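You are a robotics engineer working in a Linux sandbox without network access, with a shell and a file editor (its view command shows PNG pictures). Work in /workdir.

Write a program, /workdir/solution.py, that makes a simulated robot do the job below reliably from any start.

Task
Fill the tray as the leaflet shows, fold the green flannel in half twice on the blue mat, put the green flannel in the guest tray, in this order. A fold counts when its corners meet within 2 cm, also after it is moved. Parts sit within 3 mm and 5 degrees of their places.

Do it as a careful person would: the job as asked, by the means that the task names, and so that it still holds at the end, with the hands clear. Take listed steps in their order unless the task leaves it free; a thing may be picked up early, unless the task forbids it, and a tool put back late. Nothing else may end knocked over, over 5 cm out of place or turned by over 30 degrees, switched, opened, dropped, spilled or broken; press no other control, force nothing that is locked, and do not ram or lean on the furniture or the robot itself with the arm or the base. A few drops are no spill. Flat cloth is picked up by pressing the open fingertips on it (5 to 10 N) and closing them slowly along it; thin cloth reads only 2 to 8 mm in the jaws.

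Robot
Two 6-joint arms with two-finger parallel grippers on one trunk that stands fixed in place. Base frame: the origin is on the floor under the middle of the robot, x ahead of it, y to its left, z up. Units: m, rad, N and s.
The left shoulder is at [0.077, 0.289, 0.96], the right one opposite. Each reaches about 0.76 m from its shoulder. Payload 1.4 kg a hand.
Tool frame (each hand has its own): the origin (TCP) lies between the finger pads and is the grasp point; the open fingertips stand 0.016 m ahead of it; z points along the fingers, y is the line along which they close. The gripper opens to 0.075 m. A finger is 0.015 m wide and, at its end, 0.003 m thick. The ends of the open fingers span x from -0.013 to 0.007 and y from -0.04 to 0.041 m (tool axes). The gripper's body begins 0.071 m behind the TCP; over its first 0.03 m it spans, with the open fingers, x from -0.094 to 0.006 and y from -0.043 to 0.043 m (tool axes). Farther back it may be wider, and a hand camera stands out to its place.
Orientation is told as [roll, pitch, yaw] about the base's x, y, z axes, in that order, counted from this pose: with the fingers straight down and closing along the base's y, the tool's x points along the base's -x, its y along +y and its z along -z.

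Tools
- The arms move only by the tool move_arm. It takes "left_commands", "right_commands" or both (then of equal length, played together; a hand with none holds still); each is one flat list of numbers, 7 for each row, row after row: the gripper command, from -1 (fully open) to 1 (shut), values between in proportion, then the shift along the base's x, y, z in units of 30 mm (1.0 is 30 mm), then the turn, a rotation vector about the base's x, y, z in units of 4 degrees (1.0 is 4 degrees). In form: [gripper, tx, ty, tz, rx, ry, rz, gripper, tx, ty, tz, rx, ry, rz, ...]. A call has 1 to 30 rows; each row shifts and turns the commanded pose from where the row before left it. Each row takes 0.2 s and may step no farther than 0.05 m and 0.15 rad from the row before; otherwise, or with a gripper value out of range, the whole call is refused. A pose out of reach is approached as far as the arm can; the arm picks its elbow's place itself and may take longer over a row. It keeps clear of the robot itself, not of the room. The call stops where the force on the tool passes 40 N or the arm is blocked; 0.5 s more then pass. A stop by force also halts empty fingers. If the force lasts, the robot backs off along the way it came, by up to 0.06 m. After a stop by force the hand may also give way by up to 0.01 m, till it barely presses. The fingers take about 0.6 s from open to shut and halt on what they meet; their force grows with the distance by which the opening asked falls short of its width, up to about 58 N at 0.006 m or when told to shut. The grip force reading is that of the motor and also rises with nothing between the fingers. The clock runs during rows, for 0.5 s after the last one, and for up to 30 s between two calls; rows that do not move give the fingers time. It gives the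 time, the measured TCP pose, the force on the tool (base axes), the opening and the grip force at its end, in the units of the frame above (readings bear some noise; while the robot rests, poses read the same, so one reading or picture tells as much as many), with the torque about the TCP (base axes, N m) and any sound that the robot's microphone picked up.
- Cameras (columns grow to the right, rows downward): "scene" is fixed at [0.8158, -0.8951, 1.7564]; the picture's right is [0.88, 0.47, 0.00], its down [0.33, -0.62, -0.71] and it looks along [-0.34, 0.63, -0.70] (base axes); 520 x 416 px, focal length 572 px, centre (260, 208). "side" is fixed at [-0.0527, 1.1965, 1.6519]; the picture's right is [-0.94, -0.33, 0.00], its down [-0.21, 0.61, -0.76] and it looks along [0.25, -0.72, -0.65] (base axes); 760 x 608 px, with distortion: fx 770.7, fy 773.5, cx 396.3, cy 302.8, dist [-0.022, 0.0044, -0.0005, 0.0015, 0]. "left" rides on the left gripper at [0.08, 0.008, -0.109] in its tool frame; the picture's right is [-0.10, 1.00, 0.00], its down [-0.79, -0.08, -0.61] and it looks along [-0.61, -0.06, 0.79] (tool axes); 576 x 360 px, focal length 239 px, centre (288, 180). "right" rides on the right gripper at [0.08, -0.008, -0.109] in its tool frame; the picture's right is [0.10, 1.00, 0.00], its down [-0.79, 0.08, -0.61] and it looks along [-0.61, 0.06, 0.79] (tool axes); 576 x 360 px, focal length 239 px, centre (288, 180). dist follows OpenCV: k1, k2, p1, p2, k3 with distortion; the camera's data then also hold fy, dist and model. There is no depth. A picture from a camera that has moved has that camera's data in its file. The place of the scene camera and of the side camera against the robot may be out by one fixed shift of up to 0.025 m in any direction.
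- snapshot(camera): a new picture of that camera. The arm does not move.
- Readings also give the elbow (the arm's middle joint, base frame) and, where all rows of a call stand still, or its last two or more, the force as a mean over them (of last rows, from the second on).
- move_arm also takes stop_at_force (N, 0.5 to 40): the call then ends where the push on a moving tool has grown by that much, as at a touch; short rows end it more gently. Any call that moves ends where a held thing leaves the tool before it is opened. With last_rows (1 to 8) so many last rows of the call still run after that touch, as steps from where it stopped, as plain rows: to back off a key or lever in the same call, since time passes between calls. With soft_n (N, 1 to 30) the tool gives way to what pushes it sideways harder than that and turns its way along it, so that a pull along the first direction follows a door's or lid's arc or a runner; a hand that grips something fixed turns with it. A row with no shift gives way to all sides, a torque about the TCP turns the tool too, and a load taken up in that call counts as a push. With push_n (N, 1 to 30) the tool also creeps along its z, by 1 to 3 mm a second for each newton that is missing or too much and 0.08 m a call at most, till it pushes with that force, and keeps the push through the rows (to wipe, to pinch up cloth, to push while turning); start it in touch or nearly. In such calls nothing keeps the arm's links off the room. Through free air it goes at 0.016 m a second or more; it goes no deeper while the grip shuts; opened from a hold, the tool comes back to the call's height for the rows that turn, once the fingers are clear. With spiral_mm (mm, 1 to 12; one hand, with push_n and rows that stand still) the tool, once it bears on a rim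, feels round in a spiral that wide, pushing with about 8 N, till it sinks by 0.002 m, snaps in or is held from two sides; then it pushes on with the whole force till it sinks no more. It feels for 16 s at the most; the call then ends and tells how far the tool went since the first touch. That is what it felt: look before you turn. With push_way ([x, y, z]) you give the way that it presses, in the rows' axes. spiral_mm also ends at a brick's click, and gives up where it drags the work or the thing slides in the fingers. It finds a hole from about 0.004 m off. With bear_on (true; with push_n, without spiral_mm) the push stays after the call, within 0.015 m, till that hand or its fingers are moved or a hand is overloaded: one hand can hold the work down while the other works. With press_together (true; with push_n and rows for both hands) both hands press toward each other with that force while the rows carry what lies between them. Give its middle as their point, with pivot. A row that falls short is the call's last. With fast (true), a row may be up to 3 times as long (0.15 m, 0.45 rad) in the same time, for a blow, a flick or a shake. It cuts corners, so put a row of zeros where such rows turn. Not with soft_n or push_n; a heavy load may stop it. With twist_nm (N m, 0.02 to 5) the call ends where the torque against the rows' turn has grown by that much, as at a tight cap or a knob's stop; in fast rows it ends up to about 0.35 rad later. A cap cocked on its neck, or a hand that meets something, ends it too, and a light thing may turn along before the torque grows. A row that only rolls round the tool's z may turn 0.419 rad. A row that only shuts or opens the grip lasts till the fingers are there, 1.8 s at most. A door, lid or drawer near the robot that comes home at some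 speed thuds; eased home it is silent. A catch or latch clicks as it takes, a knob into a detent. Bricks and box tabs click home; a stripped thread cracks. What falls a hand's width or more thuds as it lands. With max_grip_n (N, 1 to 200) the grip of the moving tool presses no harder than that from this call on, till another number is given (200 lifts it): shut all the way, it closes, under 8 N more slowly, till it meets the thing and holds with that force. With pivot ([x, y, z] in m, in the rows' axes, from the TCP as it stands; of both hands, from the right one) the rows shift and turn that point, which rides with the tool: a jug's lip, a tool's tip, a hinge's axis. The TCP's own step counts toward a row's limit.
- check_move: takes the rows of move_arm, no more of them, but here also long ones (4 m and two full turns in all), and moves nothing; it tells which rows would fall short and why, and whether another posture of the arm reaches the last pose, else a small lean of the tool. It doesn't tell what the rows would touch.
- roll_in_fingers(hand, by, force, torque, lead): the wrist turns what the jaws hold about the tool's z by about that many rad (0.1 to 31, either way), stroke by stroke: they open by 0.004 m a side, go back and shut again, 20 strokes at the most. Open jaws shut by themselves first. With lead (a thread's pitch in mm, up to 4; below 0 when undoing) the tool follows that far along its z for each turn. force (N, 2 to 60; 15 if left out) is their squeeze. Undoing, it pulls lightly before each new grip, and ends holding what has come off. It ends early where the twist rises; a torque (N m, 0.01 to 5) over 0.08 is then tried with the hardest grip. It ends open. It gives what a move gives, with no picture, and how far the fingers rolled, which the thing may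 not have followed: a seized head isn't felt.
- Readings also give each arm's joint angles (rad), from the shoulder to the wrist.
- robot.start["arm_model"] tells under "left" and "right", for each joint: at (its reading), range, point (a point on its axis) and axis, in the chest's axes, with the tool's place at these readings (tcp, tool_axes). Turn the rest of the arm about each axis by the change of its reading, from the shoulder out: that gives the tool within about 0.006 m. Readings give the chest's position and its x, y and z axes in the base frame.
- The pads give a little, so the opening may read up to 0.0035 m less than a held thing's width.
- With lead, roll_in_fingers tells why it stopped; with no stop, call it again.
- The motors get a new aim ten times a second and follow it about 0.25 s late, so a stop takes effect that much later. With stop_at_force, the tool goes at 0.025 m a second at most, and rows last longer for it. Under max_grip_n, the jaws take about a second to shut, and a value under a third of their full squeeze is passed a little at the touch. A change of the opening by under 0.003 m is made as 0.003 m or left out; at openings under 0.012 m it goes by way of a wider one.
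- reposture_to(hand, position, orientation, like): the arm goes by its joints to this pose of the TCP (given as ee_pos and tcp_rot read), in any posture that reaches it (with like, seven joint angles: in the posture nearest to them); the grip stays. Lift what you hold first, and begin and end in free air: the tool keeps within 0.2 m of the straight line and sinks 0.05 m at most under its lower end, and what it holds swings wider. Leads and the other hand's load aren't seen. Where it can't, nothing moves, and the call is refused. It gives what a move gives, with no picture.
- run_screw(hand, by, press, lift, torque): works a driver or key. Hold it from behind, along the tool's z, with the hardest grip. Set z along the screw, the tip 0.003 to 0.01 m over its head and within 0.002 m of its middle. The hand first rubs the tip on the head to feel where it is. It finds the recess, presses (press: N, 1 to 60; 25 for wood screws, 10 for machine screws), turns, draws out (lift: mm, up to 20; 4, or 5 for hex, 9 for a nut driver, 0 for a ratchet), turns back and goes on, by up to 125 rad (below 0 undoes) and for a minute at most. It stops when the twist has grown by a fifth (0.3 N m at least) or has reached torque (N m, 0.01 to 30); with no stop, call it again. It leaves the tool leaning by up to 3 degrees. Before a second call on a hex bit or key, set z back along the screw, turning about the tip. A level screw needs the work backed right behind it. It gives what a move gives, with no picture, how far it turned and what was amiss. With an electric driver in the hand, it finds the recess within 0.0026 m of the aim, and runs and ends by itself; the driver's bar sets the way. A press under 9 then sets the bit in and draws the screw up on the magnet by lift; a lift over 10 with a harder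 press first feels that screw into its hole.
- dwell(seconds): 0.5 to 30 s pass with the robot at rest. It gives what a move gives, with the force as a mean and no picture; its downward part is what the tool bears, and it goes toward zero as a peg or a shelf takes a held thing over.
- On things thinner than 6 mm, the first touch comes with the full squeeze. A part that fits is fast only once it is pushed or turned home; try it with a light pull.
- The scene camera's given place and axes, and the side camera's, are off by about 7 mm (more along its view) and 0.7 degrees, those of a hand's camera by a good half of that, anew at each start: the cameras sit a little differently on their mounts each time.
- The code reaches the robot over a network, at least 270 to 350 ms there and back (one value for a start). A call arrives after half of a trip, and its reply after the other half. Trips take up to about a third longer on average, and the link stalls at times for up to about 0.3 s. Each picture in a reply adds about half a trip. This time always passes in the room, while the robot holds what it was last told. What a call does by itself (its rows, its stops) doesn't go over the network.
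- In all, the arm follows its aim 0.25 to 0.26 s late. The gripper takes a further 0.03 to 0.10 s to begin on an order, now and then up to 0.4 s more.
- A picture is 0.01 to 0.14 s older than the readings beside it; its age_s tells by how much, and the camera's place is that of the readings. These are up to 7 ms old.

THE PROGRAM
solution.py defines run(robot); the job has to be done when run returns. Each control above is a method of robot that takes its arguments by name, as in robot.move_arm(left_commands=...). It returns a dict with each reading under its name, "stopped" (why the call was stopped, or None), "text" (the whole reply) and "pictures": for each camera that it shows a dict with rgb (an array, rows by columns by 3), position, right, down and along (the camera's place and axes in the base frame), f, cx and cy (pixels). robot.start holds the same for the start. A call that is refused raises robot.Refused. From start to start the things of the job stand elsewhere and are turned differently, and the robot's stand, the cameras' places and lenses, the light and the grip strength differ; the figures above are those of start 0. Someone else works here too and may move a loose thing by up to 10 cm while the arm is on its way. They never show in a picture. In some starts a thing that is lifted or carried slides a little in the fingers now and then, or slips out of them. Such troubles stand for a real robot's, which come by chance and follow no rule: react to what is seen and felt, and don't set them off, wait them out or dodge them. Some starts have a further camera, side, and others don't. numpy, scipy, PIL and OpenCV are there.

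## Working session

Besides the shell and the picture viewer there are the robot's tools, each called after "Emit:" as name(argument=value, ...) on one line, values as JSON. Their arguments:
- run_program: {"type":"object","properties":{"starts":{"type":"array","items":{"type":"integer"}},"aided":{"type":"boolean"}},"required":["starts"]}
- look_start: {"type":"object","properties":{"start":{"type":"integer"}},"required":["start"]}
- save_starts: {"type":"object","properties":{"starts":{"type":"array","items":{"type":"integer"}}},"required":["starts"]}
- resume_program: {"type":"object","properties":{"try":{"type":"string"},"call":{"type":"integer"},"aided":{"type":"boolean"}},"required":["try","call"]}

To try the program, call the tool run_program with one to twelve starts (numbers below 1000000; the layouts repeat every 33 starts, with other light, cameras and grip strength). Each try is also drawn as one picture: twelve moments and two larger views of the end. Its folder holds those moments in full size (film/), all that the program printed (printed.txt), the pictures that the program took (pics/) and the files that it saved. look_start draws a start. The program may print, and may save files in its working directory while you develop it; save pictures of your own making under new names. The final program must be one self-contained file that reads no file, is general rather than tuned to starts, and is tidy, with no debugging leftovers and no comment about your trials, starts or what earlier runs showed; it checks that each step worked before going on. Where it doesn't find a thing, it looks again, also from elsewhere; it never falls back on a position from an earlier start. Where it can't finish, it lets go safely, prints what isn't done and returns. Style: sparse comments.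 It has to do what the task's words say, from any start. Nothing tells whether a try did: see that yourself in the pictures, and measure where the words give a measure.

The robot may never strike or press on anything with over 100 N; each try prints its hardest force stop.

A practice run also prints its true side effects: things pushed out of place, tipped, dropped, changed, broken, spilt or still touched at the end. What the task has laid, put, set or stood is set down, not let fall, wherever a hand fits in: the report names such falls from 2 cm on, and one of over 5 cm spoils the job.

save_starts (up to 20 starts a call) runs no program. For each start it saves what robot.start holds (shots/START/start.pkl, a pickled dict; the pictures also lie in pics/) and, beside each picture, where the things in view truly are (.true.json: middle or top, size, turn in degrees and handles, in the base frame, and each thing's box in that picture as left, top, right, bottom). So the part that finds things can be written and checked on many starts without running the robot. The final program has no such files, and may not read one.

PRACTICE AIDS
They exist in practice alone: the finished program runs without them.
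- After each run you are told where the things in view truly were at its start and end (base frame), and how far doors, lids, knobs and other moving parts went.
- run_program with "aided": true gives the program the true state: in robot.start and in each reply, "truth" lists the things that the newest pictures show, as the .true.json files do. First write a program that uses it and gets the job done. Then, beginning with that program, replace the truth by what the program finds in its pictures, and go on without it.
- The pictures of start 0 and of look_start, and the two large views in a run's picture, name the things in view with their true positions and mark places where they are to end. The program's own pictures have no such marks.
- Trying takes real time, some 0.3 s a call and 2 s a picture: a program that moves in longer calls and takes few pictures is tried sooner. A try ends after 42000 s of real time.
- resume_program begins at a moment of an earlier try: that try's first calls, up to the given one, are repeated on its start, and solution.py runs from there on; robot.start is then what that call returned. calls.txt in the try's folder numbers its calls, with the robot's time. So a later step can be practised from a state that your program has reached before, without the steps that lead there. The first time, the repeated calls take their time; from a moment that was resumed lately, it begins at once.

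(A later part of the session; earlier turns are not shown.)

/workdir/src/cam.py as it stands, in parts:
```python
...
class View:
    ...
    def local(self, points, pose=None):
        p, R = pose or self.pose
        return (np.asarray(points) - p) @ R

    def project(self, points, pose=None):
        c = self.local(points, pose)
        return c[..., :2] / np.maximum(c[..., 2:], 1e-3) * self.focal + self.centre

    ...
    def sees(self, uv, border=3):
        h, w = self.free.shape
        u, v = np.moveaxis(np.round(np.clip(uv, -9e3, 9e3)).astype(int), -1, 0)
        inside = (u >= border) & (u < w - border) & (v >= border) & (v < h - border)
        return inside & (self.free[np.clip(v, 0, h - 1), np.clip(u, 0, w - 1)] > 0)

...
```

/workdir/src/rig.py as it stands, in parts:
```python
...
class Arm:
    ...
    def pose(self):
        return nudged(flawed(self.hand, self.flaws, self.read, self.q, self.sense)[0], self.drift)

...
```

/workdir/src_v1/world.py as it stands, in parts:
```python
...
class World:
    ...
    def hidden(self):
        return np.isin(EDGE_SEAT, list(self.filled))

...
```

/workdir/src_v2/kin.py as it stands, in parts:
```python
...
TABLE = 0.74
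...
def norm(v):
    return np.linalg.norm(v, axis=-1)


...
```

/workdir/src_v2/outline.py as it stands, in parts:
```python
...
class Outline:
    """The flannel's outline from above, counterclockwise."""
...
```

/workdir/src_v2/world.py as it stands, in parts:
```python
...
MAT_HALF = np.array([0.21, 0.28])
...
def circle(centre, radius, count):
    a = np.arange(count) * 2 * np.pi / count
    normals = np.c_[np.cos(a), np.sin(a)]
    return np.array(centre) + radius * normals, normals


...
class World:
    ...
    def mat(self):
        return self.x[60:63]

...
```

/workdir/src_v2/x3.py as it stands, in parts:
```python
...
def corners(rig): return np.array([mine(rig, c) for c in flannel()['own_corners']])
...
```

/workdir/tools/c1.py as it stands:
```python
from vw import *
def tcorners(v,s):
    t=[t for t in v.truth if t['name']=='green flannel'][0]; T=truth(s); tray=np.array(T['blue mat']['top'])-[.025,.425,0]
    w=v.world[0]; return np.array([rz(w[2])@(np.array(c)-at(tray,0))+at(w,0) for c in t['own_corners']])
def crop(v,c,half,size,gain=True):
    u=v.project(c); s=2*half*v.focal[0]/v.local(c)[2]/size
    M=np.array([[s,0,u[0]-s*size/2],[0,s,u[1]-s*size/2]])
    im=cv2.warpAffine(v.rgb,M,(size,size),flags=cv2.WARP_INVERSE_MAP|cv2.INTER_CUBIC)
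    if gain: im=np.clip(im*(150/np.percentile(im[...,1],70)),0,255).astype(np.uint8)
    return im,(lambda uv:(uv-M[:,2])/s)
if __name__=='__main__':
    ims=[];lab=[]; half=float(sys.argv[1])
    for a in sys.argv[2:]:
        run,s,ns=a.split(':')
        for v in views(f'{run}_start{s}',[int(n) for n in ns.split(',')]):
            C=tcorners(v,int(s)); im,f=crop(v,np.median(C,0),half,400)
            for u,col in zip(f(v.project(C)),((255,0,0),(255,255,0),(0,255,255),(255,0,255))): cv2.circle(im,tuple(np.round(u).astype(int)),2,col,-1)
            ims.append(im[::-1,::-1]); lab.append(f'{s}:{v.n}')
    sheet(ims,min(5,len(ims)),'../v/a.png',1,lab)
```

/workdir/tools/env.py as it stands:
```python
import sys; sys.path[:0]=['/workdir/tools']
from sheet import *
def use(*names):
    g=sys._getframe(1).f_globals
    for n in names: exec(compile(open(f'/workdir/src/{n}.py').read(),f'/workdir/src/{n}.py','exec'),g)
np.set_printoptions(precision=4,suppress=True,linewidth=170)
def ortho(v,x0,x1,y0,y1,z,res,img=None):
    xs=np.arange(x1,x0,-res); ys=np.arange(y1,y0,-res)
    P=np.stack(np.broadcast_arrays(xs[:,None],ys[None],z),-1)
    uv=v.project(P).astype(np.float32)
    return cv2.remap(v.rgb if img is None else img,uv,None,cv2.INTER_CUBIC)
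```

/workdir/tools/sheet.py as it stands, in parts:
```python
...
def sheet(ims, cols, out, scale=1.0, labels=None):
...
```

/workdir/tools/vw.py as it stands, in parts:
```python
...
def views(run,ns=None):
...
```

Emit:
run_program(starts=[2,4,0,5], aided=true)

```text
start 2: the program ran to its end; ended at 168 s after 75 calls; force stops 0; side effects: none; picture: runs/040_start2/film.png
truly, at the start (base frame, m): green mini bottle middle [0.484, -0.312, 0.781], turned 25.0 degrees; orange mini bottle middle [0.557, -0.269, 0.781], turned 180.0 degrees; pink mini bottle middle [0.586, -0.36, 0.781], turned -149.0 degrees; mini toothpaste middle [0.378, -0.36, 0.782], turned -60.0 degrees; teal dish middle [0.289, -0.229, 0.749], turned -91.0 degrees; lilac soap middle [0.36, -0.208, 0.751], turned -96.0 degrees; china pot middle [0.312, -0.322, 0.762], turned 76.0 degrees; red votive candle middle [0.61, -0.131, 0.754], turned -76.0 degrees; bamboo lid middle [0.473, -0.238, 0.753], turned 68.0 degrees; green flannel middle [0.465, 0.23, 0.764], its own corners [[0.541, 0.268, 0.754], [0.481, 0.2, 0.744], [0.532, 0.205, 0.761], [0.343, 0.319, 0.743]], 23% lying open; blue mat top [0.43, 0.375, 0.74], turned 90.0 degrees; guest tray top [0.348, -0.05, 0.748], turned -90.0 degrees; guest tray middle [0.405, -0.05, 0.754], turned -90.0 degrees
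truly, at the end (base frame, m): green mini bottle middle [0.484, -0.312, 0.781], turned 25.0 degrees; orange mini bottle middle [0.557, -0.269, 0.781], turned 180.0 degrees; pink mini bottle middle [0.586, -0.36, 0.781], turned -149.0 degrees; mini toothpaste middle [0.378, -0.36, 0.782], turned -60.0 degrees; teal dish middle [0.289, -0.229, 0.749], turned -91.0 degrees; lilac soap middle [0.36, -0.208, 0.751], turned -96.0 degrees; china pot middle [0.312, -0.322, 0.762], turned 76.0 degrees; red votive candle middle [0.61, -0.131, 0.754], turned -76.0 degrees; bamboo lid middle [0.473, -0.238, 0.753], turned 68.0 degrees; green flannel middle [0.447, 0.344, 0.748], its own corners [[0.405, 0.4, 0.743], [0.448, 0.502, 0.743], [0.267, 0.323, 0.744], [0.395, 0.164, 0.747]], 63% lying open; blue mat top [0.43, 0.375, 0.74], turned 90.0 degrees; guest tray top [0.348, -0.05, 0.748], turned -90.0 degrees; yellow t-shirt middle [0.733, 0.535, 0.764], its own corners (two of the hem, then the upper outer ends) [[0.707, 0.487, 0.742], [0.676, 0.553, 0.742], [0.702, 0.582, 0.741], [0.79, 0.456, 0.746]], the middle of its top edge [0.729, 0.585, 0.75], 26% lying open; folded cream t-shirt middle [0.399, 0.754, 0.77], turned -89.0 degrees; folded pink t-shirt middle [0.396, 0.761, 0.79], turned -90.0 degrees; folded blue t-shirt middle [0.403, 0.758, 0.75], turned -91.0 degrees

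start 4: the program ran to its end; ended at 175 s after 75 calls; force stops 0; side effects: none; picture: runs/040_start4/film.png
truly, at the start (base frame, m): green mini bottle middle [0.486, -0.259, 0.781], turned 156.0 degrees; orange mini bottle middle [0.667, -0.344, 0.781], turned 94.0 degrees; pink mini bottle middle [0.305, -0.247, 0.781], turned -176.0 degrees; mini toothpaste middle [0.657, -0.404, 0.782], turned -177.0 degrees; teal dish middle [0.395, -0.266, 0.749], turned 89.0 degrees; lilac soap middle [0.43, -0.352, 0.751], turned 29.0 degrees; china pot middle [0.601, -0.32, 0.762], turned 166.0 degrees; red votive candle middle [0.512, -0.409, 0.754], turned 168.0 degrees; bamboo lid middle [0.345, -0.372, 0.753], turned -112.0 degrees; green flannel middle [0.526, 0.157, 0.764], its own corners [[0.612, 0.175, 0.749], [0.527, 0.133, 0.743], [0.583, 0.119, 0.752], [0.439, 0.28, 0.743]], 21% lying open; blue mat top [0.48, 0.325, 0.74], turned 90.0 degrees; guest tray top [0.398, -0.1, 0.748], turned -90.0 degrees; guest tray middle [0.455, -0.1, 0.754], turned -90.0 degrees
truly, at the end (base frame, m): green mini bottle middle [0.486, -0.259, 0.781], turned 156.0 degrees; orange mini bottle middle [0.667, -0.344, 0.781], turned 94.0 degrees; pink mini bottle middle [0.305, -0.247, 0.781], turned -176.0 degrees; mini toothpaste middle [0.657, -0.404, 0.782], turned -177.0 degrees; teal dish middle [0.395, -0.266, 0.749], turned 89.0 degrees; lilac soap middle [0.43, -0.352, 0.751], turned 29.0 degrees; china pot middle [0.601, -0.32, 0.762], turned 166.0 degrees; red votive candle middle [0.512, -0.409, 0.754], turned 168.0 degrees; bamboo lid middle [0.345, -0.372, 0.753], turned -112.0 degrees; green flannel middle [0.533, 0.407, 0.756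], its own corners [[0.584, 0.367, 0.757], [0.444, 0.457, 0.746], [0.626, 0.378, 0.743], [0.452, 0.252, 0.743]], 34% lying open; blue mat top [0.48, 0.325, 0.74], turned 90.0 degrees; guest tray top [0.398, -0.1, 0.748], turned -90.0 degrees; yellow t-shirt middle [0.783, 0.485, 0.764], its own corners (two of the hem, then the upper outer ends) [[0.757, 0.437, 0.742], [0.726, 0.503, 0.742], [0.752, 0.532, 0.741], [0.84, 0.406, 0.746]], the middle of its top edge [0.779, 0.535, 0.75], 26% lying open; folded pink t-shirt middle [0.446, 0.711, 0.79], turned -90.0 degrees; folded cream t-shirt middle [0.449, 0.704, 0.77], turned -89.0 degrees; folded blue t-shirt middle [0.453, 0.708, 0.75], turned -91.0 degrees

start 0: the program ran to its end; ended at 166 s after 74 calls; force stops 0; side effects: none; picture: runs/040_start0/film.png
truly, at the start (base frame, m): green mini bottle middle [0.665, -0.061, 0.781], turned 22.0 degrees; orange mini bottle middle [0.614, -0.189, 0.781], turned -105.0 degrees; pink mini bottle middle [0.569, -0.277, 0.781], turned 121.0 degrees; mini toothpaste middle [0.668, -0.148, 0.782], turned 118.0 degrees; teal dish middle [0.326, -0.172, 0.749], turned -90.0 degrees; lilac soap middle [0.413, -0.186, 0.751], turned -32.0 degrees; china pot middle [0.439, -0.294, 0.762], turned -32.0 degrees; red votive candle middle [0.5, -0.188, 0.754], turned 49.0 degrees; bamboo lid middle [0.354, -0.287, 0.753], turned 105.0 degrees; green flannel middle [0.51, 0.286, 0.764], its own corners [[0.596, 0.283, 0.748], [0.507, 0.253, 0.743], [0.554, 0.227, 0.76], [0.446, 0.427, 0.744]], 22% lying open; blue mat top [0.48, 0.425, 0.74], turned 90.0 degrees; guest tray top [0.398, 0.0, 0.748], turned -90.0 degrees; guest tray middle [0.455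, 0.0, 0.754], turned -90.0 degrees
truly, at the end (base frame, m): green mini bottle middle [0.665, -0.061, 0.781], turned 22.0 degrees; orange mini bottle middle [0.614, -0.189, 0.781], turned -105.0 degrees; pink mini bottle middle [0.569, -0.277, 0.781], turned 121.0 degrees; mini toothpaste middle [0.668, -0.148, 0.782], turned 118.0 degrees; teal dish middle [0.326, -0.172, 0.749], turned -90.0 degrees; lilac soap middle [0.413, -0.186, 0.751], turned -32.0 degrees; china pot middle [0.439, -0.294, 0.762], turned -32.0 degrees; red votive candle middle [0.5, -0.188, 0.754], turned 49.0 degrees; bamboo lid middle [0.354, -0.287, 0.753], turned 105.0 degrees; green flannel middle [0.494, 0.397, 0.75], its own corners [[0.48, 0.26, 0.751], [0.497, 0.558, 0.745], [0.462, 0.367, 0.753], [0.396, 0.235, 0.744]], 44% lying open; blue mat top [0.48, 0.425, 0.74], turned 90.0 degrees; guest tray top [0.398, 0.0, 0.748], turned -90.0 degrees; yellow t-shirt middle [0.783, 0.585, 0.764], its own corners (two of the hem, then the upper outer ends) [[0.757, 0.537, 0.742], [0.726, 0.603, 0.742], [0.752, 0.632, 0.741], [0.84, 0.506, 0.746]], the middle of its top edge [0.779, 0.635, 0.75], 26% lying open; folded cream t-shirt middle [0.449, 0.804, 0.77], turned -89.0 degrees; folded pink t-shirt middle [0.446, 0.811, 0.79], turned -90.0 degrees; folded blue t-shirt middle [0.453, 0.808, 0.75], turned -91.0 degrees

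start 5: the program ran to its end; ended at 171 s after 74 calls; force stops 0; side effects: none; picture: runs/040_start5/film.png
truly, at the start (base frame, m): green mini bottle middle [0.535, -0.169, 0.781], turned -31.0 degrees; orange mini bottle middle [0.682, -0.115, 0.781], turned -180.0 degrees; pink mini bottle middle [0.537, -0.244, 0.781], turned 113.0 degrees; mini toothpaste middle [0.612, -0.108, 0.782], turned 159.0 degrees; teal dish middle [0.383, -0.125, 0.749], turned 84.0 degrees; lilac soap middle [0.465, -0.142, 0.751], turned -88.0 degrees; china pot middle [0.461, -0.227, 0.762], turned -163.0 degrees; red votive candle middle [0.656, -0.214, 0.754], turned -156.0 degrees; bamboo lid middle [0.348, -0.223, 0.753], turned 81.0 degrees; green flannel middle [0.527, 0.393, 0.766], its own corners [[0.6, 0.493, 0.743], [0.539, 0.367, 0.743], [0.591, 0.388, 0.763], [0.418, 0.483, 0.743]], 26% lying open; blue mat top [0.53, 0.475, 0.74], turned 90.0 degrees; guest tray top [0.448, 0.05, 0.748], turned -90.0 degrees; guest tray middle [0.505, 0.05, 0.754], turned -90.0 degrees
truly, at the end (base frame, m): green mini bottle middle [0.535, -0.169, 0.781], turned -31.0 degrees; orange mini bottle middle [0.682, -0.115, 0.781], turned -180.0 degrees; pink mini bottle middle [0.537, -0.244, 0.781], turned 113.0 degrees; mini toothpaste middle [0.612, -0.108, 0.782], turned 159.0 degrees; teal dish middle [0.383, -0.125, 0.749], turned 84.0 degrees; lilac soap middle [0.465, -0.142, 0.751], turned -88.0 degrees; china pot middle [0.461, -0.227, 0.762], turned -163.0 degrees; red votive candle middle [0.656, -0.214, 0.754], turned -156.0 degrees; bamboo lid middle [0.348, -0.223, 0.753], turned 81.0 degrees; green flannel middle [0.533, 0.458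, 0.758], its own corners [[0.498, 0.459, 0.779], [0.5, 0.525, 0.782], [0.566, 0.41, 0.743], [0.469, 0.314, 0.746]], 31% lying open; blue mat top [0.53, 0.475, 0.74], turned 90.0 degrees; guest tray top [0.448, 0.05, 0.748], turned -90.0 degrees; yellow t-shirt middle [0.833, 0.635, 0.764], its own corners (two of the hem, then the upper outer ends) [[0.807, 0.587, 0.742], [0.776, 0.653, 0.742], [0.802, 0.682, 0.741], [0.89, 0.556, 0.746]], the middle of its top edge [0.829, 0.685, 0.75], 26% lying open; folded cream t-shirt middle [0.499, 0.854, 0.77], turned -89.0 degrees; folded pink t-shirt middle [0.496, 0.861, 0.79], turned -90.0 degrees; folded blue t-shirt middle [0.503, 0.858, 0.75], turned -91.0 degrees
```

```bash
cd /workdir; for s in 2 4 0 5; do echo == $s; cut -c1-200 runs/040_start$s/say.txt | head -30; done; cd tools; python vw.py 040_start4 30 80 scene
```

```text
== 2
[28 54s] world [ 0.411  -0.0531 -0.0054] [ 0.438   0.3721 -0.0048] [ 0.405 -0.05   0.74 ]
[39 81s] hang w6.8 ((4,48,-227),(74,-28,-290),(-30,47,-90),(-14,-19,-10)) d (232,301,106,26) 0.12
[41 85s] shaken y w6.8 ((8,40,-231),(58,6,-296),(-32,29,-99),(-14,-20,-10)) d (235,302,108,27) 0.12
[43 88s] shaken z w6.8 ((5,48,-228),(70,-27,-297),(-34,27,-99),(-13,-20,-10)) d (233,306,108,26) 0.12
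[44 91s] STOP None ['left hand out of reach, approached as far as the arm can: row 6 (row 6: joint 4 at its end (1 is at the shoulder); short by 0.012 m and 0.0 rad)'] {'left': array([0.309, 0.31 , 1.
[45 91s] shaken x w6.8 ((14,65,-227),(22,23,-298),(-6,22,-106),(-12,-19,-10)) d (237,300,109,25) 0.1
[47 96s] shaken circle w6.8 ((10,31,-230),(72,84,-299),(15,-26,-97),(-14,-21,-9)) d (233,319,102,27) 0.11
[63 140s] hang w5.6 ((-42,-31,-172),(-46,20,-50),(7,56,-291),(45,33,-359)) d (180,71,296,363) 0.15
[65 144s] shaken y w5.6 ((-49,-23,-174),(-46,18,-51),(7,45,-295),(55,40,-358)) d (183,71,299,365) 0.15
[67 148s] shaken z w5.6 ((-33,-31,-176),(-44,21,-51),(12,49,-296),(44,36,-361)) d (181,70,300,365) 0.14
[69 151s] shaken x w5.6 ((-56,-21,-172),(-46,19,-50),(8,50,-295),(80,33,-356)) d (182,71,299,366) 0.17
[70 154s] STOP None ['left hand out of reach, approached as far as the arm can: row 8 (row 8: joint 4 at its end (1 is at the shoulder); short by 0.012 m and 0.0 rad)'] {'left': array([0.335, 0.369, 1
[71 154s] shaken circle w5.6 ((-72,141,-125),(-39,16,-55),(-57,89,-275),(26,102,-351)) d (201,69,294,366) 0.15
[75 168s] cpu 3.5502316890000003
== 4
[28 56s] world [ 0.4613 -0.0936  0.0066] [0.4835 0.332  0.0072] [ 0.455 -0.1    0.74 ]
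[39 86s] hang w6.1 ((50,1,-284),(-53,-1,-315),(32,-7,-140),(52,69,-46)) d (289,320,144,98) 0.14
[41 90s] shaken y w6.1 ((32,53,-284),(-62,52,-317),(36,-6,-141),(28,-58,-44)) d (290,327,145,78) 0.14
[43 94s] shaken z w6.1 ((30,8,-287),(-60,0,-320),(40,-16,-139),(14,-55,-46)) d (289,326,146,73) 0.13
[45 98s] shaken x w6.1 ((52,11,-285),(-2,-6,-321),(39,-12,-139),(20,-59,-43)) d (290,321,145,76) 0.11
[46 100s] STOP None ['left hand out of reach, approached as far as the arm can: row 3 (row 3: joint 4 at its end (1 is at the shoulder); short by 0.013 m and 0.0 rad)'] {'left': array([0.363, 0.222, 1
[47 100s] shaken circle w6.1 ((78,58,-277),(12,22,-326),(47,1,-140),(7,-41,-57)) d (293,327,147,70) 0.12
[63 141s] hang w4.0 ((-15,-57,-38),(-77,-46,-61),(40,-62,-96),(70,-16,-266)) d (70,108,121,275) 0.13
[65 145s] shaken y w4.0 ((-2,-37,-45),(-78,1,-74),(81,-29,-102),(67,15,-269)) d (58,107,133,277) 0.13
[67 149s] shaken z w4.0 ((-10,-35,-40),(-76,0,-74),(80,-22,-101),(62,28,-267)) d (54,107,131,276) 0.13
[69 153s] shaken x w4.0 ((-17,-44,-34),(-75,5,-75),(76,-39,-99),(59,4,-269)) d (58,106,131,275) 0.13
[71 157s] shaken circle w3.6 ((38,-42,-50),(-72,-11,-77),(88,42,-92),(30,23,-272)) d (75,106,134,274) 0.11
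[75 175s] cpu 4.160728289
== 0
[28 54s] world [ 0.4569 -0.0003 -0.0032] [ 0.4831  0.4249 -0.0028] [0.455 0.    0.74 ]
[39 78s] hang w6.0 ((40,32,-219),(-63,39,-317),(38,-36,-120),(39,50,24)) d (225,326,131,67) 0.12
[41 82s] shaken y w6.0 ((25,48,-220),(-66,95,-308),(28,-20,-126),(40,51,18)) d (227,329,131,67) 0.14
[43 86s] shaken z w6.0 ((36,29,-221),(-60,38,-321),(27,-24,-125),(40,49,17)) d (226,328,130,66) 0.12
[45 90s] shaken x w6.0 ((62,22,-212),(-12,46,-321),(14,-28,-129),(40,51,17)) d (222,324,132,67) 0.1
[47 94s] shaken circle w6.0 ((11,79,-212),(-46,115,-302),(17,-13,-129),(41,49,18)) d (227,327,131,66) 0.14
[62 132s] hang w3.0 ((-27,3,-279),(-46,22,-40),(-20,15,-175),(89,45,-337)) d (280,65,176,351) 0.13
[64 136s] shaken y w3.0 ((6,4,-284),(-49,23,-35),(48,26,-170),(52,26,-347)) d (284,64,179,352) 0.14
[66 140s] shaken z w3.0 ((10,12,-284),(-49,21,-37),(51,17,-172),(58,37,-346)) d (284,65,180,352) 0.15
[68 143s] shaken x w3.0 ((39,33,-280),(-53,20,-36),(58,-7,-173),(96,32,-337)) d (285,67,183,352) 0.14
[70 148s] shaken circle w3.0 ((59,47,-278),(-52,17,-37),(25,-7,-178),(81,73,-337)) d (288,65,179,354) 0.16
[74 166s] cpu 3.4036388690000003
== 5
[28 55s] world [0.5157 0.0525 0.0008] [0.5402 0.478  0.0012] [0.505 0.05  0.74 ]
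[39 81s] hang w3.6 ((38,10,-286),(-45,57,-346),(36,-56,-144),(80,16,-37)) d (289,354,158,90) 0.14
[41 85s] shaken y w3.6 ((33,23,-286),(-44,87,-343),(31,-59,-142),(74,2,-43)) d (289,356,157,86) 0.14
[43 89s] shaken z w3.6 ((40,-5,-286),(-37,41,-352),(34,-50,-143),(70,-11,-45)) d (289,356,156,84) 0.14
[45 93s] shaken x w3.6 ((74,23,-277),(-3,40,-353),(35,-36,-144),(63,-19,-48)) d (288,355,152,81) 0.13
[47 98s] shaken circle w3.7 ((47,36,-281),(-29,66,-350),(56,-59,-129),(76,8,-42)) d (287,358,153,87) 0.13
[62 140s] hang w7.0 ((-27,-21,-86),(-34,43,-51),(43,-81,-109),(18,-32,-256)) d (92,75,142,258) 0.14
[64 144s] shaken y w6.9 ((0,-22,-95),(-50,19,-47),(5,-77,-149),(2,-98,-251)) d (97,71,168,269) 0.16
[66 148s] shaken z w6.9 ((1,-15,-96),(-50,17,-46),(8,-61,-158),(3,-63,-263)) d (97,70,169,270) 0.13
[68 153s] shaken x w6.9 ((-12,-11,-94),(-52,9,-41),(19,-64,-158),(-2,-52,-262)) d (95,66,171,267) 0.1
[70 157s] shaken circle w6.9 ((-3,-22,-93),(-21,5,-64),(70,17,-159),(78,-51,-258)) d (96,68,175,275) 0.14
[74 171s] cpu 3.323287056
[39, 41, 43, 45, 47, 63, 65, 67, 69, 71]
```

```bash
cd /workdir
for s in 0 2 4 5 6 9 10 11 15 18 27 31; do grep -A1 -E "apex taken" runs/039_start$s/say.txt | grep -v '^--' | sed -E 's/\| T .* open/ open/' | paste - - | sed "s/^/s$s /" | cut -c1-220; done
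```

```text
s0 [64 152s] apex taken  open 0.34 | l 0 (1,6,16) w3.7 | r 1 (-4,3,3) w4.5	[74 191s] SURVEY [(357,183) (343,499)] 706  open 0.67
s0 [303 743s] apex taken  open 0.3 | l 1 (6,11,-1) w4.3 | r 0 (32,-45,-101) w3.7	[313 772s] SURVEY None 341  open 0.3
s0 [379 972s] apex taken  open 0.44 | l 2 (-2,-7,2) w3.5 | r 1 (-5,-10,4) w3.5	[389 1006s] SURVEY [(336,210) (350,522)] 820  open 0.77
s2 [220 577s] apex taken  open 0.29 | l 1 (-4,0,-3) w7.1 | r 3 (-16,-8,-30) w7.7	[230 616s] SURVEY None 270  open 0.26
s2 [397 1111s] apex taken  open 0.29 | l 0 (-12,-7,4) w4.0 | r 3 (-19,25,-13) w7.1	[407 1145s] SURVEY None 476  open 0.45
s2 [451 1287s] apex taken  open 0.31 | l 3 (-28,-57,-7) w8.4 | r 1 (13,-42,-58) w7.7	[457 1315s] cpu 22.608395572
s4 [120 336s] apex taken  open 0.64 | l 1 (1,2,5) w5.4 | r 2 (1,8,1) w2.9	[130 376s] SURVEY [(306,142) (326,458)] 874  open 0.81
s4 [339 948s] apex taken  open 0.26 | l 1 (-37,28,4) w6.8 | r 2 (-1,8,6) w5.0	[349 987s] SURVEY None 619  open 0.56
s4 [381 1090s] apex taken  open 0.3 | l 2 (2,-1,-2) w7.2 | r 1 (-4,7,10) w7.9	[391 1126s] SURVEY None 453  open 0.44
s5 [64 160s] apex taken  open 0.36 | l 3 (37,69,-9) w7.6 | r 0 (0,8,4) w2.5	[74 189s] SURVEY None 564  open 0.52
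s5 [121 352s] apex taken  open 0.47 | l 0 (-1,3,1) w4.8 | r 3 (-3,-20,-7) w4.3	[131 381s] SURVEY None 800  open 0.77
s5 [169 509s] apex taken  open 0.33 | l 3 (0,-0,1) w5.0 | r 2 (-1,-11,-3) w6.1	[179 538s] SURVEY None 825  open 0.79
s5 [211 644s] apex taken  open 0.26 | l 0 (7,0,17) w7.0 | r 1 (-9,-10,9) w4.0	[221 688s] SURVEY None 383  open 0.35
s5 [269 846s] apex taken  open 0.35 | l 3 (33,21,-5) w4.3 | r 0 (14,2,-4) w10.0	[279 891s] SURVEY None 439  open 0.41
s5 [385 1207s] apex taken  open 0.46 | l 0 (5,-10,1) w4.0 | r 1 (8,3,1) w3.4	[391 1240s] cpu 20.02088924
s6 [64 169s] apex taken  open 0.45 | l 1 (0,-2,-4) w7.2 | r 2 (0,8,1) w3.1	[74 204s] SURVEY None 396  open 0.36
s6 [126 360s] apex taken  open 0.31 | l 0 (2,0,-0) w3.6 | r 1 (-2,-36,-21) w8.1	[136 390s] SURVEY None 452  open 0.42
s6 [188 562s] apex taken  open 0.28 | l 1 (3,17,16) w4.7 | r 2 (-4,8,10) w2.3	[198 591s] SURVEY [(317,149) (308,468)] 845  open 0.8
s9 [64 154s] apex taken  open 0.38 | l 0 (-1,-2,8) w6.0 | r 1 (-4,8,6) w4.5	[74 194s] SURVEY None 778  open 0.73
s9 [106 302s] apex taken  open 0.63 | l 0 (-0,-1,0) w3.5 | r 3 (-4,7,7) w6.5	[116 336s] SURVEY [(274,188) (308,499)] 831  open 0.76
s9 [352 952s] apex taken  open 0.4 | l 0 (-5,-11,1) w5.5 | r 3 (-5,18,-63) w7.5	[362 986s] SURVEY None 462  open 0.43
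s10 [70 192s] apex taken  open 0.57 | l 0 (-1,3,17) w2.7 | r 1 (-4,-5,-4) w4.1	[80 226s] SURVEY [(263,178) (287,497)] 897  open 0.83
s10 [269 791s] apex taken  open 0.34 | l 2 (10,38,-7) w7.7 | r 1 (-25,16,-16) w4.2	[279 832s] SURVEY None 399  open 0.36
s10 [314 950s] apex taken  open 0.26 | l 2 (-1,-2,4) w6.0 | r 3 (-9,-2,11) w3.0	[324 990s] SURVEY None 400  open 0.35
s10 [356 1097s] apex taken  open 0.25 | l 0 (25,-90,41) w7.2 | r 1 (-6,-13,1) w5.2	[366 1137s] SURVEY None 491  open 0.45
s11 [76 218s] apex taken  open 0.4 | l 3 (-12,15,-11) w5.4 | r 2 (-12,23,19) w3.8	[86 248s] SURVEY [(298,237) (339,548)] 681  open 0.64
s15 [99 273s] apex taken  open 0.33 | l 0 (-2,4,19) w2.7 | r 1 (-4,-4,-0) w6.1	[109 303s] SURVEY None 511  open 0.48
s15 [147 444s] apex taken  open 0.34 | l 3 (-1,7,1) w6.1 | r 2 (-4,-14,-6) w6.1	[157 473s] SURVEY None 356  open 0.33
s15 [230 695s] apex taken  open 0.27 | l 0 (15,11,-12) w7.8 | r 1 (-5,-8,1) w3.7	[240 724s] SURVEY None 336  open 0.31
s15 [284 887s] apex taken  open 0.54 | l 1 (-3,-7,-0) w4.8 | r 0 (-17,17,1) w3.4	[294 926s] SURVEY [(339,287) (326,609)] 566  open 0.54
s15 [391 1242s] apex taken  open 0.65 | l 3 (-2,-16,5) w4.1 | r 0 (-0,8,-5) w2.4	[397 1266s] cpu 20.858515101
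s18 [74 195s] apex taken  open 0.61 | l 0 (-2,1,0) w4.2 | r 1 (-9,-0,13) w4.9	[84 225s] SURVEY [(310,116) (287,431)] 776  open 0.76
s18 [255 680s] apex taken  open 0.37 | l 3 (-3,1,6) w6.0 | r 2 (-53,48,-49) w7.3	[265 714s] SURVEY [(438,78) (351,377)] 688  open 0.63
s18 [488 1300s] apex taken  open 0.53 | l 0 (-2,1,2) w3.1 | r 1 (-10,12,19) w3.6	[494 1333s] cpu 25.072460277
s27 [79 216s] apex taken  open 0.32 | l 1 (-1,-15,29) w4.0 | r 0 (-4,-15,-5) w4.7	[89 250s] SURVEY None 559  open 0.51
s27 [133 393s] apex taken  open 0.33 | l 0 (-5,-13,3) w4.0 | r 1 (-4,-13,2) w4.3	[143 433s] SURVEY [(330,247) (325,540)] 611  open 0.59
s27 [266 796s] apex taken  open 0.44 | l 1 (-1,-4,2) w5.0 | r 0 (-20,-43,6) w2.5	[276 826s] SURVEY None 712  open 0.67
s27 [320 985s] apex taken  open 0.38 | l 0 (29,14,-9) w4.7 | r 3 (-5,4,8) w2.5	[330 1014s] SURVEY None 530  open 0.49
s27 [404 1223s] apex taken  open 0.46 | l 0 (-0,7,28) w2.9 | r 1 (-10,-1,13) w3.2	[410 1246s] cpu 24.139394113999998
s31 [70 184s] apex taken  open 0.43 | l 0 (0,1,0) w4.8 | r 1 (-6,-1,10) w2.7	[80 218s] SURVEY [(275,256) (294,582)] 784  open 0.74
s31 [248 650s] apex taken  open 0.22 | l 1 (38,73,-7) w7.5 | r 3 (21,11,-33) w7.1	[258 684s] SURVEY None 355  open 0.33
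s31 [290 791s] apex taken  open 0.42 | l 3 (0,1,-0) w5.4 | r 0 (-2,-4,-2) w5.4	[300 820s] SURVEY None 640  open 0.61
s31 [387 1114s] apex taken  open 0.46 | l 3 (-1,1,9) w6.5 | r 2 (-25,10,1) w3.4	[397 1144s] SURVEY None 739  open 0.69
s31 [441 1294s] apex taken  open 0.48 | l 2 (1,1,5) w4.8 | r 1 (-7,14,-9) w3.1	[447 1317s] cpu 22.881321401
```

```bash
cd /workdir/tools; cat > o1.py <<'E'
from vw import *
use('rig','outline')
from c1 import tcorners
import types
def outline_of(run,ns,height=.005,near=None):
    V=views(run,ns); w=types.SimpleNamespace(tray=V[-1].world[0],mat=V[-1].world[1])
    return Outline(w,V,height,near),V,w
def draw(o,V,w,s=None,res=.0013):
    x0,y0=w.mat[:2]-MAT_HALF-[.05,.1]; x1,y1=x0+.48,y0+.56
    ims=[]
    for v in V:
        xs=np.arange(x1,x0,-res); ys=np.arange(y1,y0,-res)
        P=np.stack(np.broadcast_arrays(xs[:,None],ys[None],TABLE+.005),-1); uv=v.project(P)
        ims.append((ortho(v,x0,x1,y0,y1,TABLE+.005,res),v.sees(uv)&(v.local(P)[...,2]>.03),norm(P-v.pose[0])))
    D=np.array([np.where(m,d,9) for _,m,d in ims]); k=D.argmin(0); im=np.take_along_axis(np.array([i for i,_,_ in ims]),k[None,...,None],0)[0].copy()
    im=np.ascontiguousarray(np.clip(im*(170/np.percentile(im[...,1],90)),0,255).astype(np.uint8))
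    px=lambda p:(int(round((y1-p[1])/res)),int(round((x1-p[0])/res)))
    if o.found:
        for p,h in zip(o.points[::2],o.hidden[::2]): cv2.circle(im,px(p),0,(255,0,0) if h else (255,255,255),-1)
        for c in o.corners(): cv2.circle(im,px(c.tip),6,(255,255,0) if c.square else (255,80,80),1)
    if s is not None and V[-1].truth and any(t['name']=='green flannel' for t in V[-1].truth):
        for c in tcorners(V[-1],s): cv2.circle(im,px(c),2,(255,0,255),-1)
    return im
if __name__=='__main__':
    ims=[];lab=[]
    for a in sys.argv[1:]:
        run,s,ns=a.split(':')
        for n in ns.split(','):
            n=int(n); o,V,w=outline_of(f'{run}_start{s}',[n-2,n]); ims.append(draw(o,V,w,int(s))); lab.append(f'{s}:{n}')
            if os.environ.get('V'): print(s,n,[(c.tip.round(3).tolist(),round(np.degrees(c.angle)),round(c.blunt*1e3,1),round(c.bent*1e3,1),c.seen) for c in o.corners()])
    sheet(ims,min(4,len(ims)),'../v/a.png',1,lab)
E
V=1 python o1.py 039:5:131,179 039:9:74 039:27:276 039:31:300,397 039:4:349 039:15:109 2>&1 | cut -c1-420
```

```text
Traceback (most recent call last):
  File "/workdir/tools/o1.py", line 30, in <module>
    if os.environ.get('V'): print(s,n,[(c.tip.round(3).tolist(),round(np.degrees(c.angle)),round(c.blunt*1e3,1),round(c.bent*1e3,1),c.seen) for c in o.corners()])
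       ^^
NameError: name 'os' is not defined. Did you mean: 's'? Or did you forget to import 'os'?
```

```bash
cd /workdir/tools; sed -i 's/^import types/import types,os/' o1.py; V=1 python o1.py 039:5:131,179 039:9:74 039:27:276 039:31:300,397 039:4:349 039:15:109 2>&1 | sed 's/np.True_/T/g;s/np.False_/F/g;s/np.float64//g' | cut -c1-360
```

```text
5 131 [([0.335, 0.194], 99, (2.5), (0.4), False), ([0.573, 0.185], 86, (4.5), (0.4), True), ([0.583, 0.505], 83, (5.4), (0.3), True), ([0.332, 0.491], 90, (3.1), (0.1), True)]
5 179 [([0.37, 0.187], 106, (1.4), (0.4), False), ([0.602, 0.196], 106, (1.5), (0.6), True), ([0.59, 0.509], 80, (7.1), (0.3), True), ([0.339, 0.482], 96, (1.9), (0.4), True)]
9 74 [([0.323, 0.199], 124, (0.6), (0.5), True), ([0.536, 0.183], 86, (4.5), (0.3), True), ([0.53, 0.496], 93, (1.8), (0.5), True), ([0.303, 0.508], 90, (3.7), (0.5), True)]
27 276 [([0.4, 0.231], 154, (0.5), (2.0), False), ([0.491, 0.242], 79, (7.9), (0.6), True), ([0.504, 0.544], 89, (1.4), (0.6), True), ([0.305, 0.58], 90, (3.8), (0.2), True), ([0.238, 0.3], 89, (3.2), (1.1), True)]
31 300 [([0.37, 0.292], 127, (0.9), (2.9), True), ([0.455, 0.265], 148, (0.7), (1.7), True), ([0.528, 0.288], 100, (0.5), (2.2), True), ([0.508, 0.552], 92, (1.6), (0.4), True), ([0.288, 0.563], 91, (3.5), (0.5), True)]
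31 397 [([0.341, 0.231], 103, (2.2), (0.7), False), ([0.538, 0.251], 91, (3.1), (0.9), True), ([0.536, 0.569], 85, (3.2), (0.4), True), ([0.31, 0.536], 94, (2.3), (0.4), True)]
4 349 [([0.374, 0.224], 91, (2.6), (0.2), True), ([0.511, 0.17], 138, (1.1), (2.6), True), ([0.596, 0.182], 112, (2.9), (0.5), True), ([0.585, 0.483], 65, (12.4), (1.5), True), ([0.512, 0.496], 208, (1.8), (2.6), False), ([0.483, 0.51], 137, (0.8), (2.0), False)]
15 109 [([0.438, 0.223], 101, (6.7), (1.8), False), ([0.491, 0.559], 94, (4.9), (0.4), True), ([0.392, 0.542], 102, (0.6), (1.9), True), ([0.306, 0.46], 88, (2.9), (0.2), True)]
```

View /workdir/v/a.png

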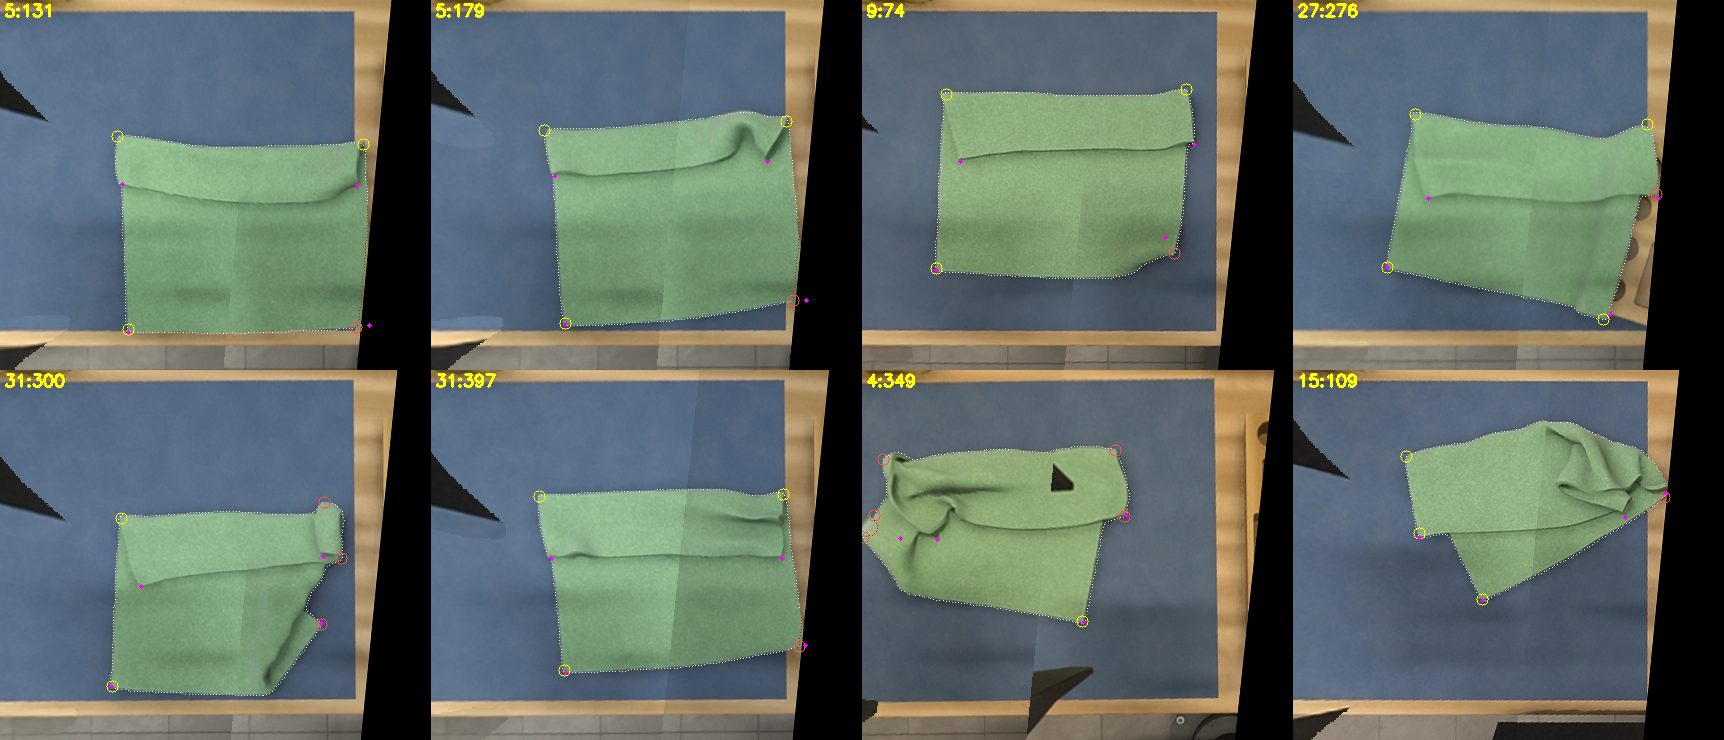

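```bash
cd /workdir
for s in 0 4 6 9 10 11 18 31; do grep -E "\] (down |F1 laid|F1 patted|near taken)" runs/039_start$s/say.txt | sed -E 's/\| T .* open [0-9.]+//' | sed "s/^/s$s /" | cut -c1-170; done
```

```text
s0 [83 221s] near taken  | l 3 (-2,9,1) w4.0 | r 2 (0,-16,-1) w4.0
s0 [90 237s] down [(-3,0,22) (-2,0,17)]  | l 3 (-3,9,1) w4.0 | r 2 (-3,-14,-1) w3.7
s0 [95 244s] F1 laid T-B (14,-1,7) T'-B' (-6,-13,3) B moved ((-2,-2),(-1,1))
s0 [99 252s] F1 patted T-B (14,-1,6) T'-B' (-6,-12,3) B moved ((-1,-2),(-1,-0))
s0 [398 1037s] near taken  | l 3 (-1,6,9) w3.5 | r 0 (-0,6,20) w5.0
s0 [405 1053s] down [(-1,-4,18) (2,-2,15)]  | l 3 (-5,5,7) w3.5 | r 0 (-9,9,17) w4.7
s0 [410 1064s] F1 laid T-B (26,-1,20) T'-B' (-8,-23,4) B moved ((-12,-1),(3,0))
s4 [139 406s] near taken  | l 0 (5,11,1) w5.8 | r 3 (3,-8,8) w3.6
s4 [146 424s] down [(1,-0,21) (0,-1,14)]  | l 0 (3,12,0) w5.8 | r 3 (-3,-7,6) w3.6
s4 [151 430s] F1 laid T-B (9,9,6) T'-B' (4,-16,6) B moved ((1,-2),(-1,1))
s6 [207 617s] near taken  | l 0 (-0,-2,1) w3.8 | r 3 (-4,-27,2) w4.6
s6 [222 654s] down [(-2,0,23) (0,0,20)]  | l 0 (-2,-1,-1) w3.8 | r 3 (-10,-25,-2) w4.4
s6 [227 666s] F1 laid T-B (16,-14,-1) T'-B' (11,-18,2) B moved ((1,-3),(0,1))
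s9 [125 366s] near taken  | l 1 (-2,9,0) w7.5 | r 2 (0,-15,-0) w4.5
s9 [132 382s] down [(-0,-3,19) (3,-0,21)]  | l 1 (-3,11,-2) w6.5 | r 2 (-3,-13,0) w3.7
s9 [137 398s] F1 laid T-B (29,-3,2) T'-B' (-29,-14,0) B moved ((0,-2),(-1,-1))
s9 [141 406s] F1 patted T-B (20,1,1) T'-B' (-29,-14,0) B moved ((2,-1),(-1,-1))
s10 [89 262s] near taken  | l 3 (-2,-10,0) w4.5 | r 2 (-0,-15,-0) w5.3
s10 [123 354s] near taken  | l 0 (0,10,11) w5.1 | r 1 (-6,-13,8) w4.0
s10 [130 371s] down [(-4,-2,18) (-4,2,17)]  | l 0 (-8,8,10) w5.0 | r 1 (-6,-12,7) w3.9
s10 [135 388s] F1 laid T-B (6,2,15) T'-B' (-16,-7,24) B moved ((-20,-7),(7,-9))
s11 [96 286s] near taken  | l 0 (-1,14,-2) w6.7 | r 1 (-6,-16,2) w3.8
s11 [103 303s] down [(-1,-4,10) (-2,-2,17)]  | l 0 (-1,15,-5) w6.4 | r 1 (-11,-14,3) w3.8
s11 [108 324s] F1 laid T-B (13,-3,7) T'-B' (4,-13,4) B moved ((-7,0),(-2,-0))
s18 [93 261s] near taken  | l 3 (-4,10,-4) w4.7 | r 2 (2,-12,6) w4.2
s18 [100 278s] down [(-1,1,21) (-3,-2,18)]  | l 3 (-2,11,-3) w4.7 | r 2 (-4,-10,4) w4.2
s18 [105 289s] F1 laid T-B (6,4,7) T'-B' (4,-11,5) B moved ((-3,-2),(-2,-0))
s18 [109 297s] F1 patted T-B (3,4,7) T'-B' (-8,-16,5) B moved ((-3,-2),(-3,-1))
s18 [275 750s] near taken  | l 0 (-4,7,1) w3.9 | r 1 (-4,9,28) w2.6
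s18 [282 767s] down [(-3,-2,18) (-4,0,15)]  | l 0 (-3,10,2) w3.9 | r 1 (-12,9,25) w2.6
s18 [287 774s] F1 laid T-B (7,3,19) T'-B' (-12,-17,0) B moved ((-9,-3),(-1,-2))
s18 [291 783s] F1 patted T-B (6,1,13) T'-B' (-12,-17,0) B moved ((-7,-3),(-1,-2))
s31 [89 244s] near taken  | l 3 (3,3,1) w3.7 | r 2 (1,-19,5) w4.1
s31 [96 261s] down [(-0,-0,20) (-1,0,19)]  | l 3 (2,4,0) w3.4 | r 2 (-7,-18,6) w4.1
s31 [101 272s] F1 laid T-B (5,-6,12) T'-B' (-16,-23,2) B moved ((1,-0),(2,1))
s31 [105 280s] F1 patted T-B (-2,-4,6) T'-B' (-16,-23,2) B moved ((6,1),(3,1))
```

```bash
cd /workdir; ls runs | grep -E "^02[34]"; d=$(ls -d runs/023_* | head -1); awk '/^def spread_of/,/development hooks/' $d/solution.py | cut -c1-200 | head -110
```

```text
023_start0
023_start10
023_start16
023_start18
023_start2
023_start4
023_start6
023_start9
024_start0
024_start10
024_start15
024_start18
024_start2
024_start31
024_start4
024_start5
def spread_of(rig):
    c = corners(rig)[:, :2]
    return mm(np.array([norm(c[i] - c[j]) for i, j in ((0, 1), (1, 2), (2, 3), (3, 0), (0, 2), (1, 3))]))
def resume(robot, path):
    rig, DEV['tray'] = load_rig(robot, '/workdir/runs/' + path)
    return rig

TUNE = dict(mx=0.0, mw=0.07, mf=8.0, sroll=0.2)
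VARIANTS = [dict(z=0.008, roll=0, open=0.05, x=0.035, away=[(0, 0.03)]),
            dict(z=0.014, roll=0.55, open=0.022, x=0.035, away=[(-0.035, 0.022), (-0.04, 0.04)]),
            dict(z=0.016, roll=0.35, open=0.03, x=0.035, away=[(-0.03, 0.018), (-0.035, 0.04)]),
            dict(z=0.016, roll=0, open=0.06, x=0.035, away=[(0, 0.04)])]
def run(robot):
    rig = begin(robot); f = Flannel(rig)
    say('station', f.station, f.mat_corner)
    todo = [(k, 0.07) for k in np.roll(range(4), int(rig.world.tray[0] * 1e5) % 4)] + [(1, 0.0)]
    for attempt in range(12):
        try:
            o = f.survey(); ends = o.near_edge(); note('SURVEY', f, ends, o.area / SHEET ** 2)
            if ends is None:
                f.spread(o, attempt); continue
            k, beyond = todo.pop(0) if len(todo) > 1 else todo[0]
            TUNE.update(VARIANTS[k], beyond=beyond, y=0.0)
            if not beyond: TUNE['z'] += 0.006; TUNE['away'] = [(a, b + 0.006) for a, b in TUNE['away']]; save_rig(rig, DEV['tray'])
            f.fold_once(ends)
            rig.picture('scene'); c = corners(rig)
            say('RELEASE', k, beyond, [mm(c[norm(c - t).argmin()] - t) for t in f.released], mm(c - [0, 0, TABLE]))
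            rig.park(f.right)
            if beyond:
                o = f.survey(); tips = [min(o.corners(), key=lambda c: norm(c.tip - t[:2] + [0.035, 0])) for t in f.released]
                note('tips', f, [(c.tip, c.square) for c in tips])
                Outline.near_edge = (lambda real, tips=tips: lambda s: (setattr(Outline, 'near_edge', real), [c.tip for c in tips] if all(c.square for c in tips) else real(s))[1])(Outline.near_edge)
                continue
            o = f.survey(0.008); q = o.quad(); note('FOLD1', f, q, spread_of(rig))
            for k in (0, 3): rig.inspect(f.left, at(q[k], TABLE), 0.17)
            save_rig(rig, DEV['tray'])
            f.fold_middle(q)
            for n in range(3):
                o = f.survey(0.014, q.mean(0)[1] + np.array([-0.16, -0.02])); q = o.quad(); note('FOLD2', f, q, spread_of(rig))
                rig.inspect(f.left, at(q[0], TABLE), 0.17)
                if n == 0: save_rig(rig, DEV['tray'])
                if n < 2:
                    f.take_spine(q); f.lay((q[0] + q[1]) / 2 + [0, 0.01], LEFT, 0)
            break
        except Trouble as e:
            note('TROUBLE', f, str(e), [t.name for t in traceback.extract_tb(e.__traceback__)[1:4]]); f.recover()


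# ---- development hooks
```

```bash
cd /workdir; awk '/def fold_middle/,/def take_spine/' runs/023_start0/solution.py | cut -c1-200; for s in 0 2 4 6 9 10 16 18; do grep -E "FOLD1|middle|FOLD2" runs/023_start$s/say.txt | head -3 | sed "s/^/s$s /" | cut -c1-250; done
```

```text
    def fold_middle(self, quad):
        left = self.left
        along = unit(quad[3] + quad[2] - quad[0] - quad[1])
        spot = quad.mean(0) + TUNE['mx'] * left_of(along)
        pose = self.pinch_pose(left, spot, bearing(along) - ACROSS, 0.01)
        self.hover(left, pose, TUNE['mw'])
        self.pinch({left: pose}, TUNE['mf'])
        note('middle taken', self)
        self.carry({left: [at(spot, TABLE + 0.18)]}, pace=0.02)
        self.lay(spot - 0.12 * LEFT, LEFT, 0, 0.125)

    def take_spine(self, quad):
s6 [223 597s] FOLD1 ((284,160),(448,152),(461,476),(306,476)) (306,11,319,8,311,314) | T ((312,471,9),(299,165,10),(289,161,4),(310,479,3)) open 0.51
s6 [233 619s] middle taken | T ((316,449,10),(301,192,12),(295,187,4),(317,460,3)) open 0.4 | l 1 (-70,-122,-9) w8.1
s6 [243 650s] FOLD2 ((300,202),(455,195),(459,359),(301,375)) (54,4,35,35,53,33) | T ((302,256,5),(307,202,12),(303,203,3),(325,230,3)) open 0.26
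```

```bash
cd /workdir; for s in 0 4 6 9 10 11 18 31; do grep -E "\] (F1 final|TUNE2|F2 T|end taken|down2)" runs/039_start$s/say.txt | sed -E 's/\| T .* open [0-9.]+//; s/quad.*//; s/B moved.*//; s/^\[[0-9]+ [0-9]+s\]//; s/\| l [0-9] \([-0-9,]+\)//' | paste - - - - - | sed "s/^/s$s /" | cut -c1-250; done
```

```text
s0  F1 final T-B (10,0,8) T'-B' (-7,-10,5) 	 TUNE2 70 75	 end taken   w7.7 | r 2 (86,769,-223) w0.0	 down2 (0,4,38)   w6.7	 F2 T,B',T' ((8,1),(-4,-5),(-6,-14)) z(3,8,33,27) max 21 
s0  F1 final T-B (23,-10,14) T'-B' (-11,-22,4) 	 TUNE2 70 60	 end taken   w7.0	 down2 (2,1,36)   w6.7	 F2 T,B',T' ((21,-10),(2,0),(-2,4)) z(3,11,24,12) max 27 
s4  F1 final T-B (7,9,6) T'-B' (3,-16,6) 	 TUNE2 70 75	 end taken   w6.8	 down2 (1,1,27)   w6.5	 F2 T,B',T' ((7,8),(-15,-7),(-4,-16)) z(3,8,20,11) max 27 
s6  F1 final T-B (15,-17,1) T'-B' (5,-19,4) 	 TUNE2 55 75	 end taken   w7.7	 down2 (1,3,38)   w7.2	 F2 T,B',T' ((15,-16),(8,-26),(15,-18)) z(3,3,48,36) max 27 
s9  F1 final T-B (16,-3,2) T'-B' (-30,-8,1) 	 TUNE2 55 60	 end taken   w5.7 | r 2 (76,765,-222) w0.0	 down2 (3,0,35)   w5.7	 F2 T,B',T' ((13,-4),(26,-6),(-5,-16)) z(7,9,38,28) max 33 
s10  F1 final T-B (-3,3,14) T'-B' (-34,-2,16) 	 TUNE2 55 60	 end taken   w8.1	 down2 (-0,2,37)   w7.3	 F2 T,B',T' ((-6,3),(25,24),(-18,9)) z(3,16,34,16) max 46 
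s11  F1 final T-B (8,-3,8) T'-B' (4,-13,4) 	 TUNE2 55 75	 end taken   w8.0	 down2 (0,3,32)   w6.7	 F2 T,B',T' ((7,-4),(-4,-9),(-12,-11)) z(3,8,16,6) max 20 
s18  F1 final T-B (-4,6,8) T'-B' (-7,-14,7) 	 TUNE2 70 75	 end taken   w7.5 | r 1 (84,703,-231) w0.0	 F1 final T-B (5,-1,12) T'-B' (-12,-15,3) 	 TUNE2 55 60
s18  end taken   w7.8 | r 1 (61,716,-213) w0.0	 down2 (-2,5,35)   w6.5	 F2 T,B',T' ((4,-1),(-2,2),(-5,3)) z(3,9,22,14) max 10 		
s31  F1 final T-B (-2,-4,5) T'-B' (-19,-22,1) 	 TUNE2 55 75	 end taken   w8.5 | r 2 (92,836,-225) w0.0	 down2 (2,3,38)   w8.5	 F2 T,B',T' ((-4,-4),(-8,-9),(-16,-8)) z(3,7,17,10) max 18 
```

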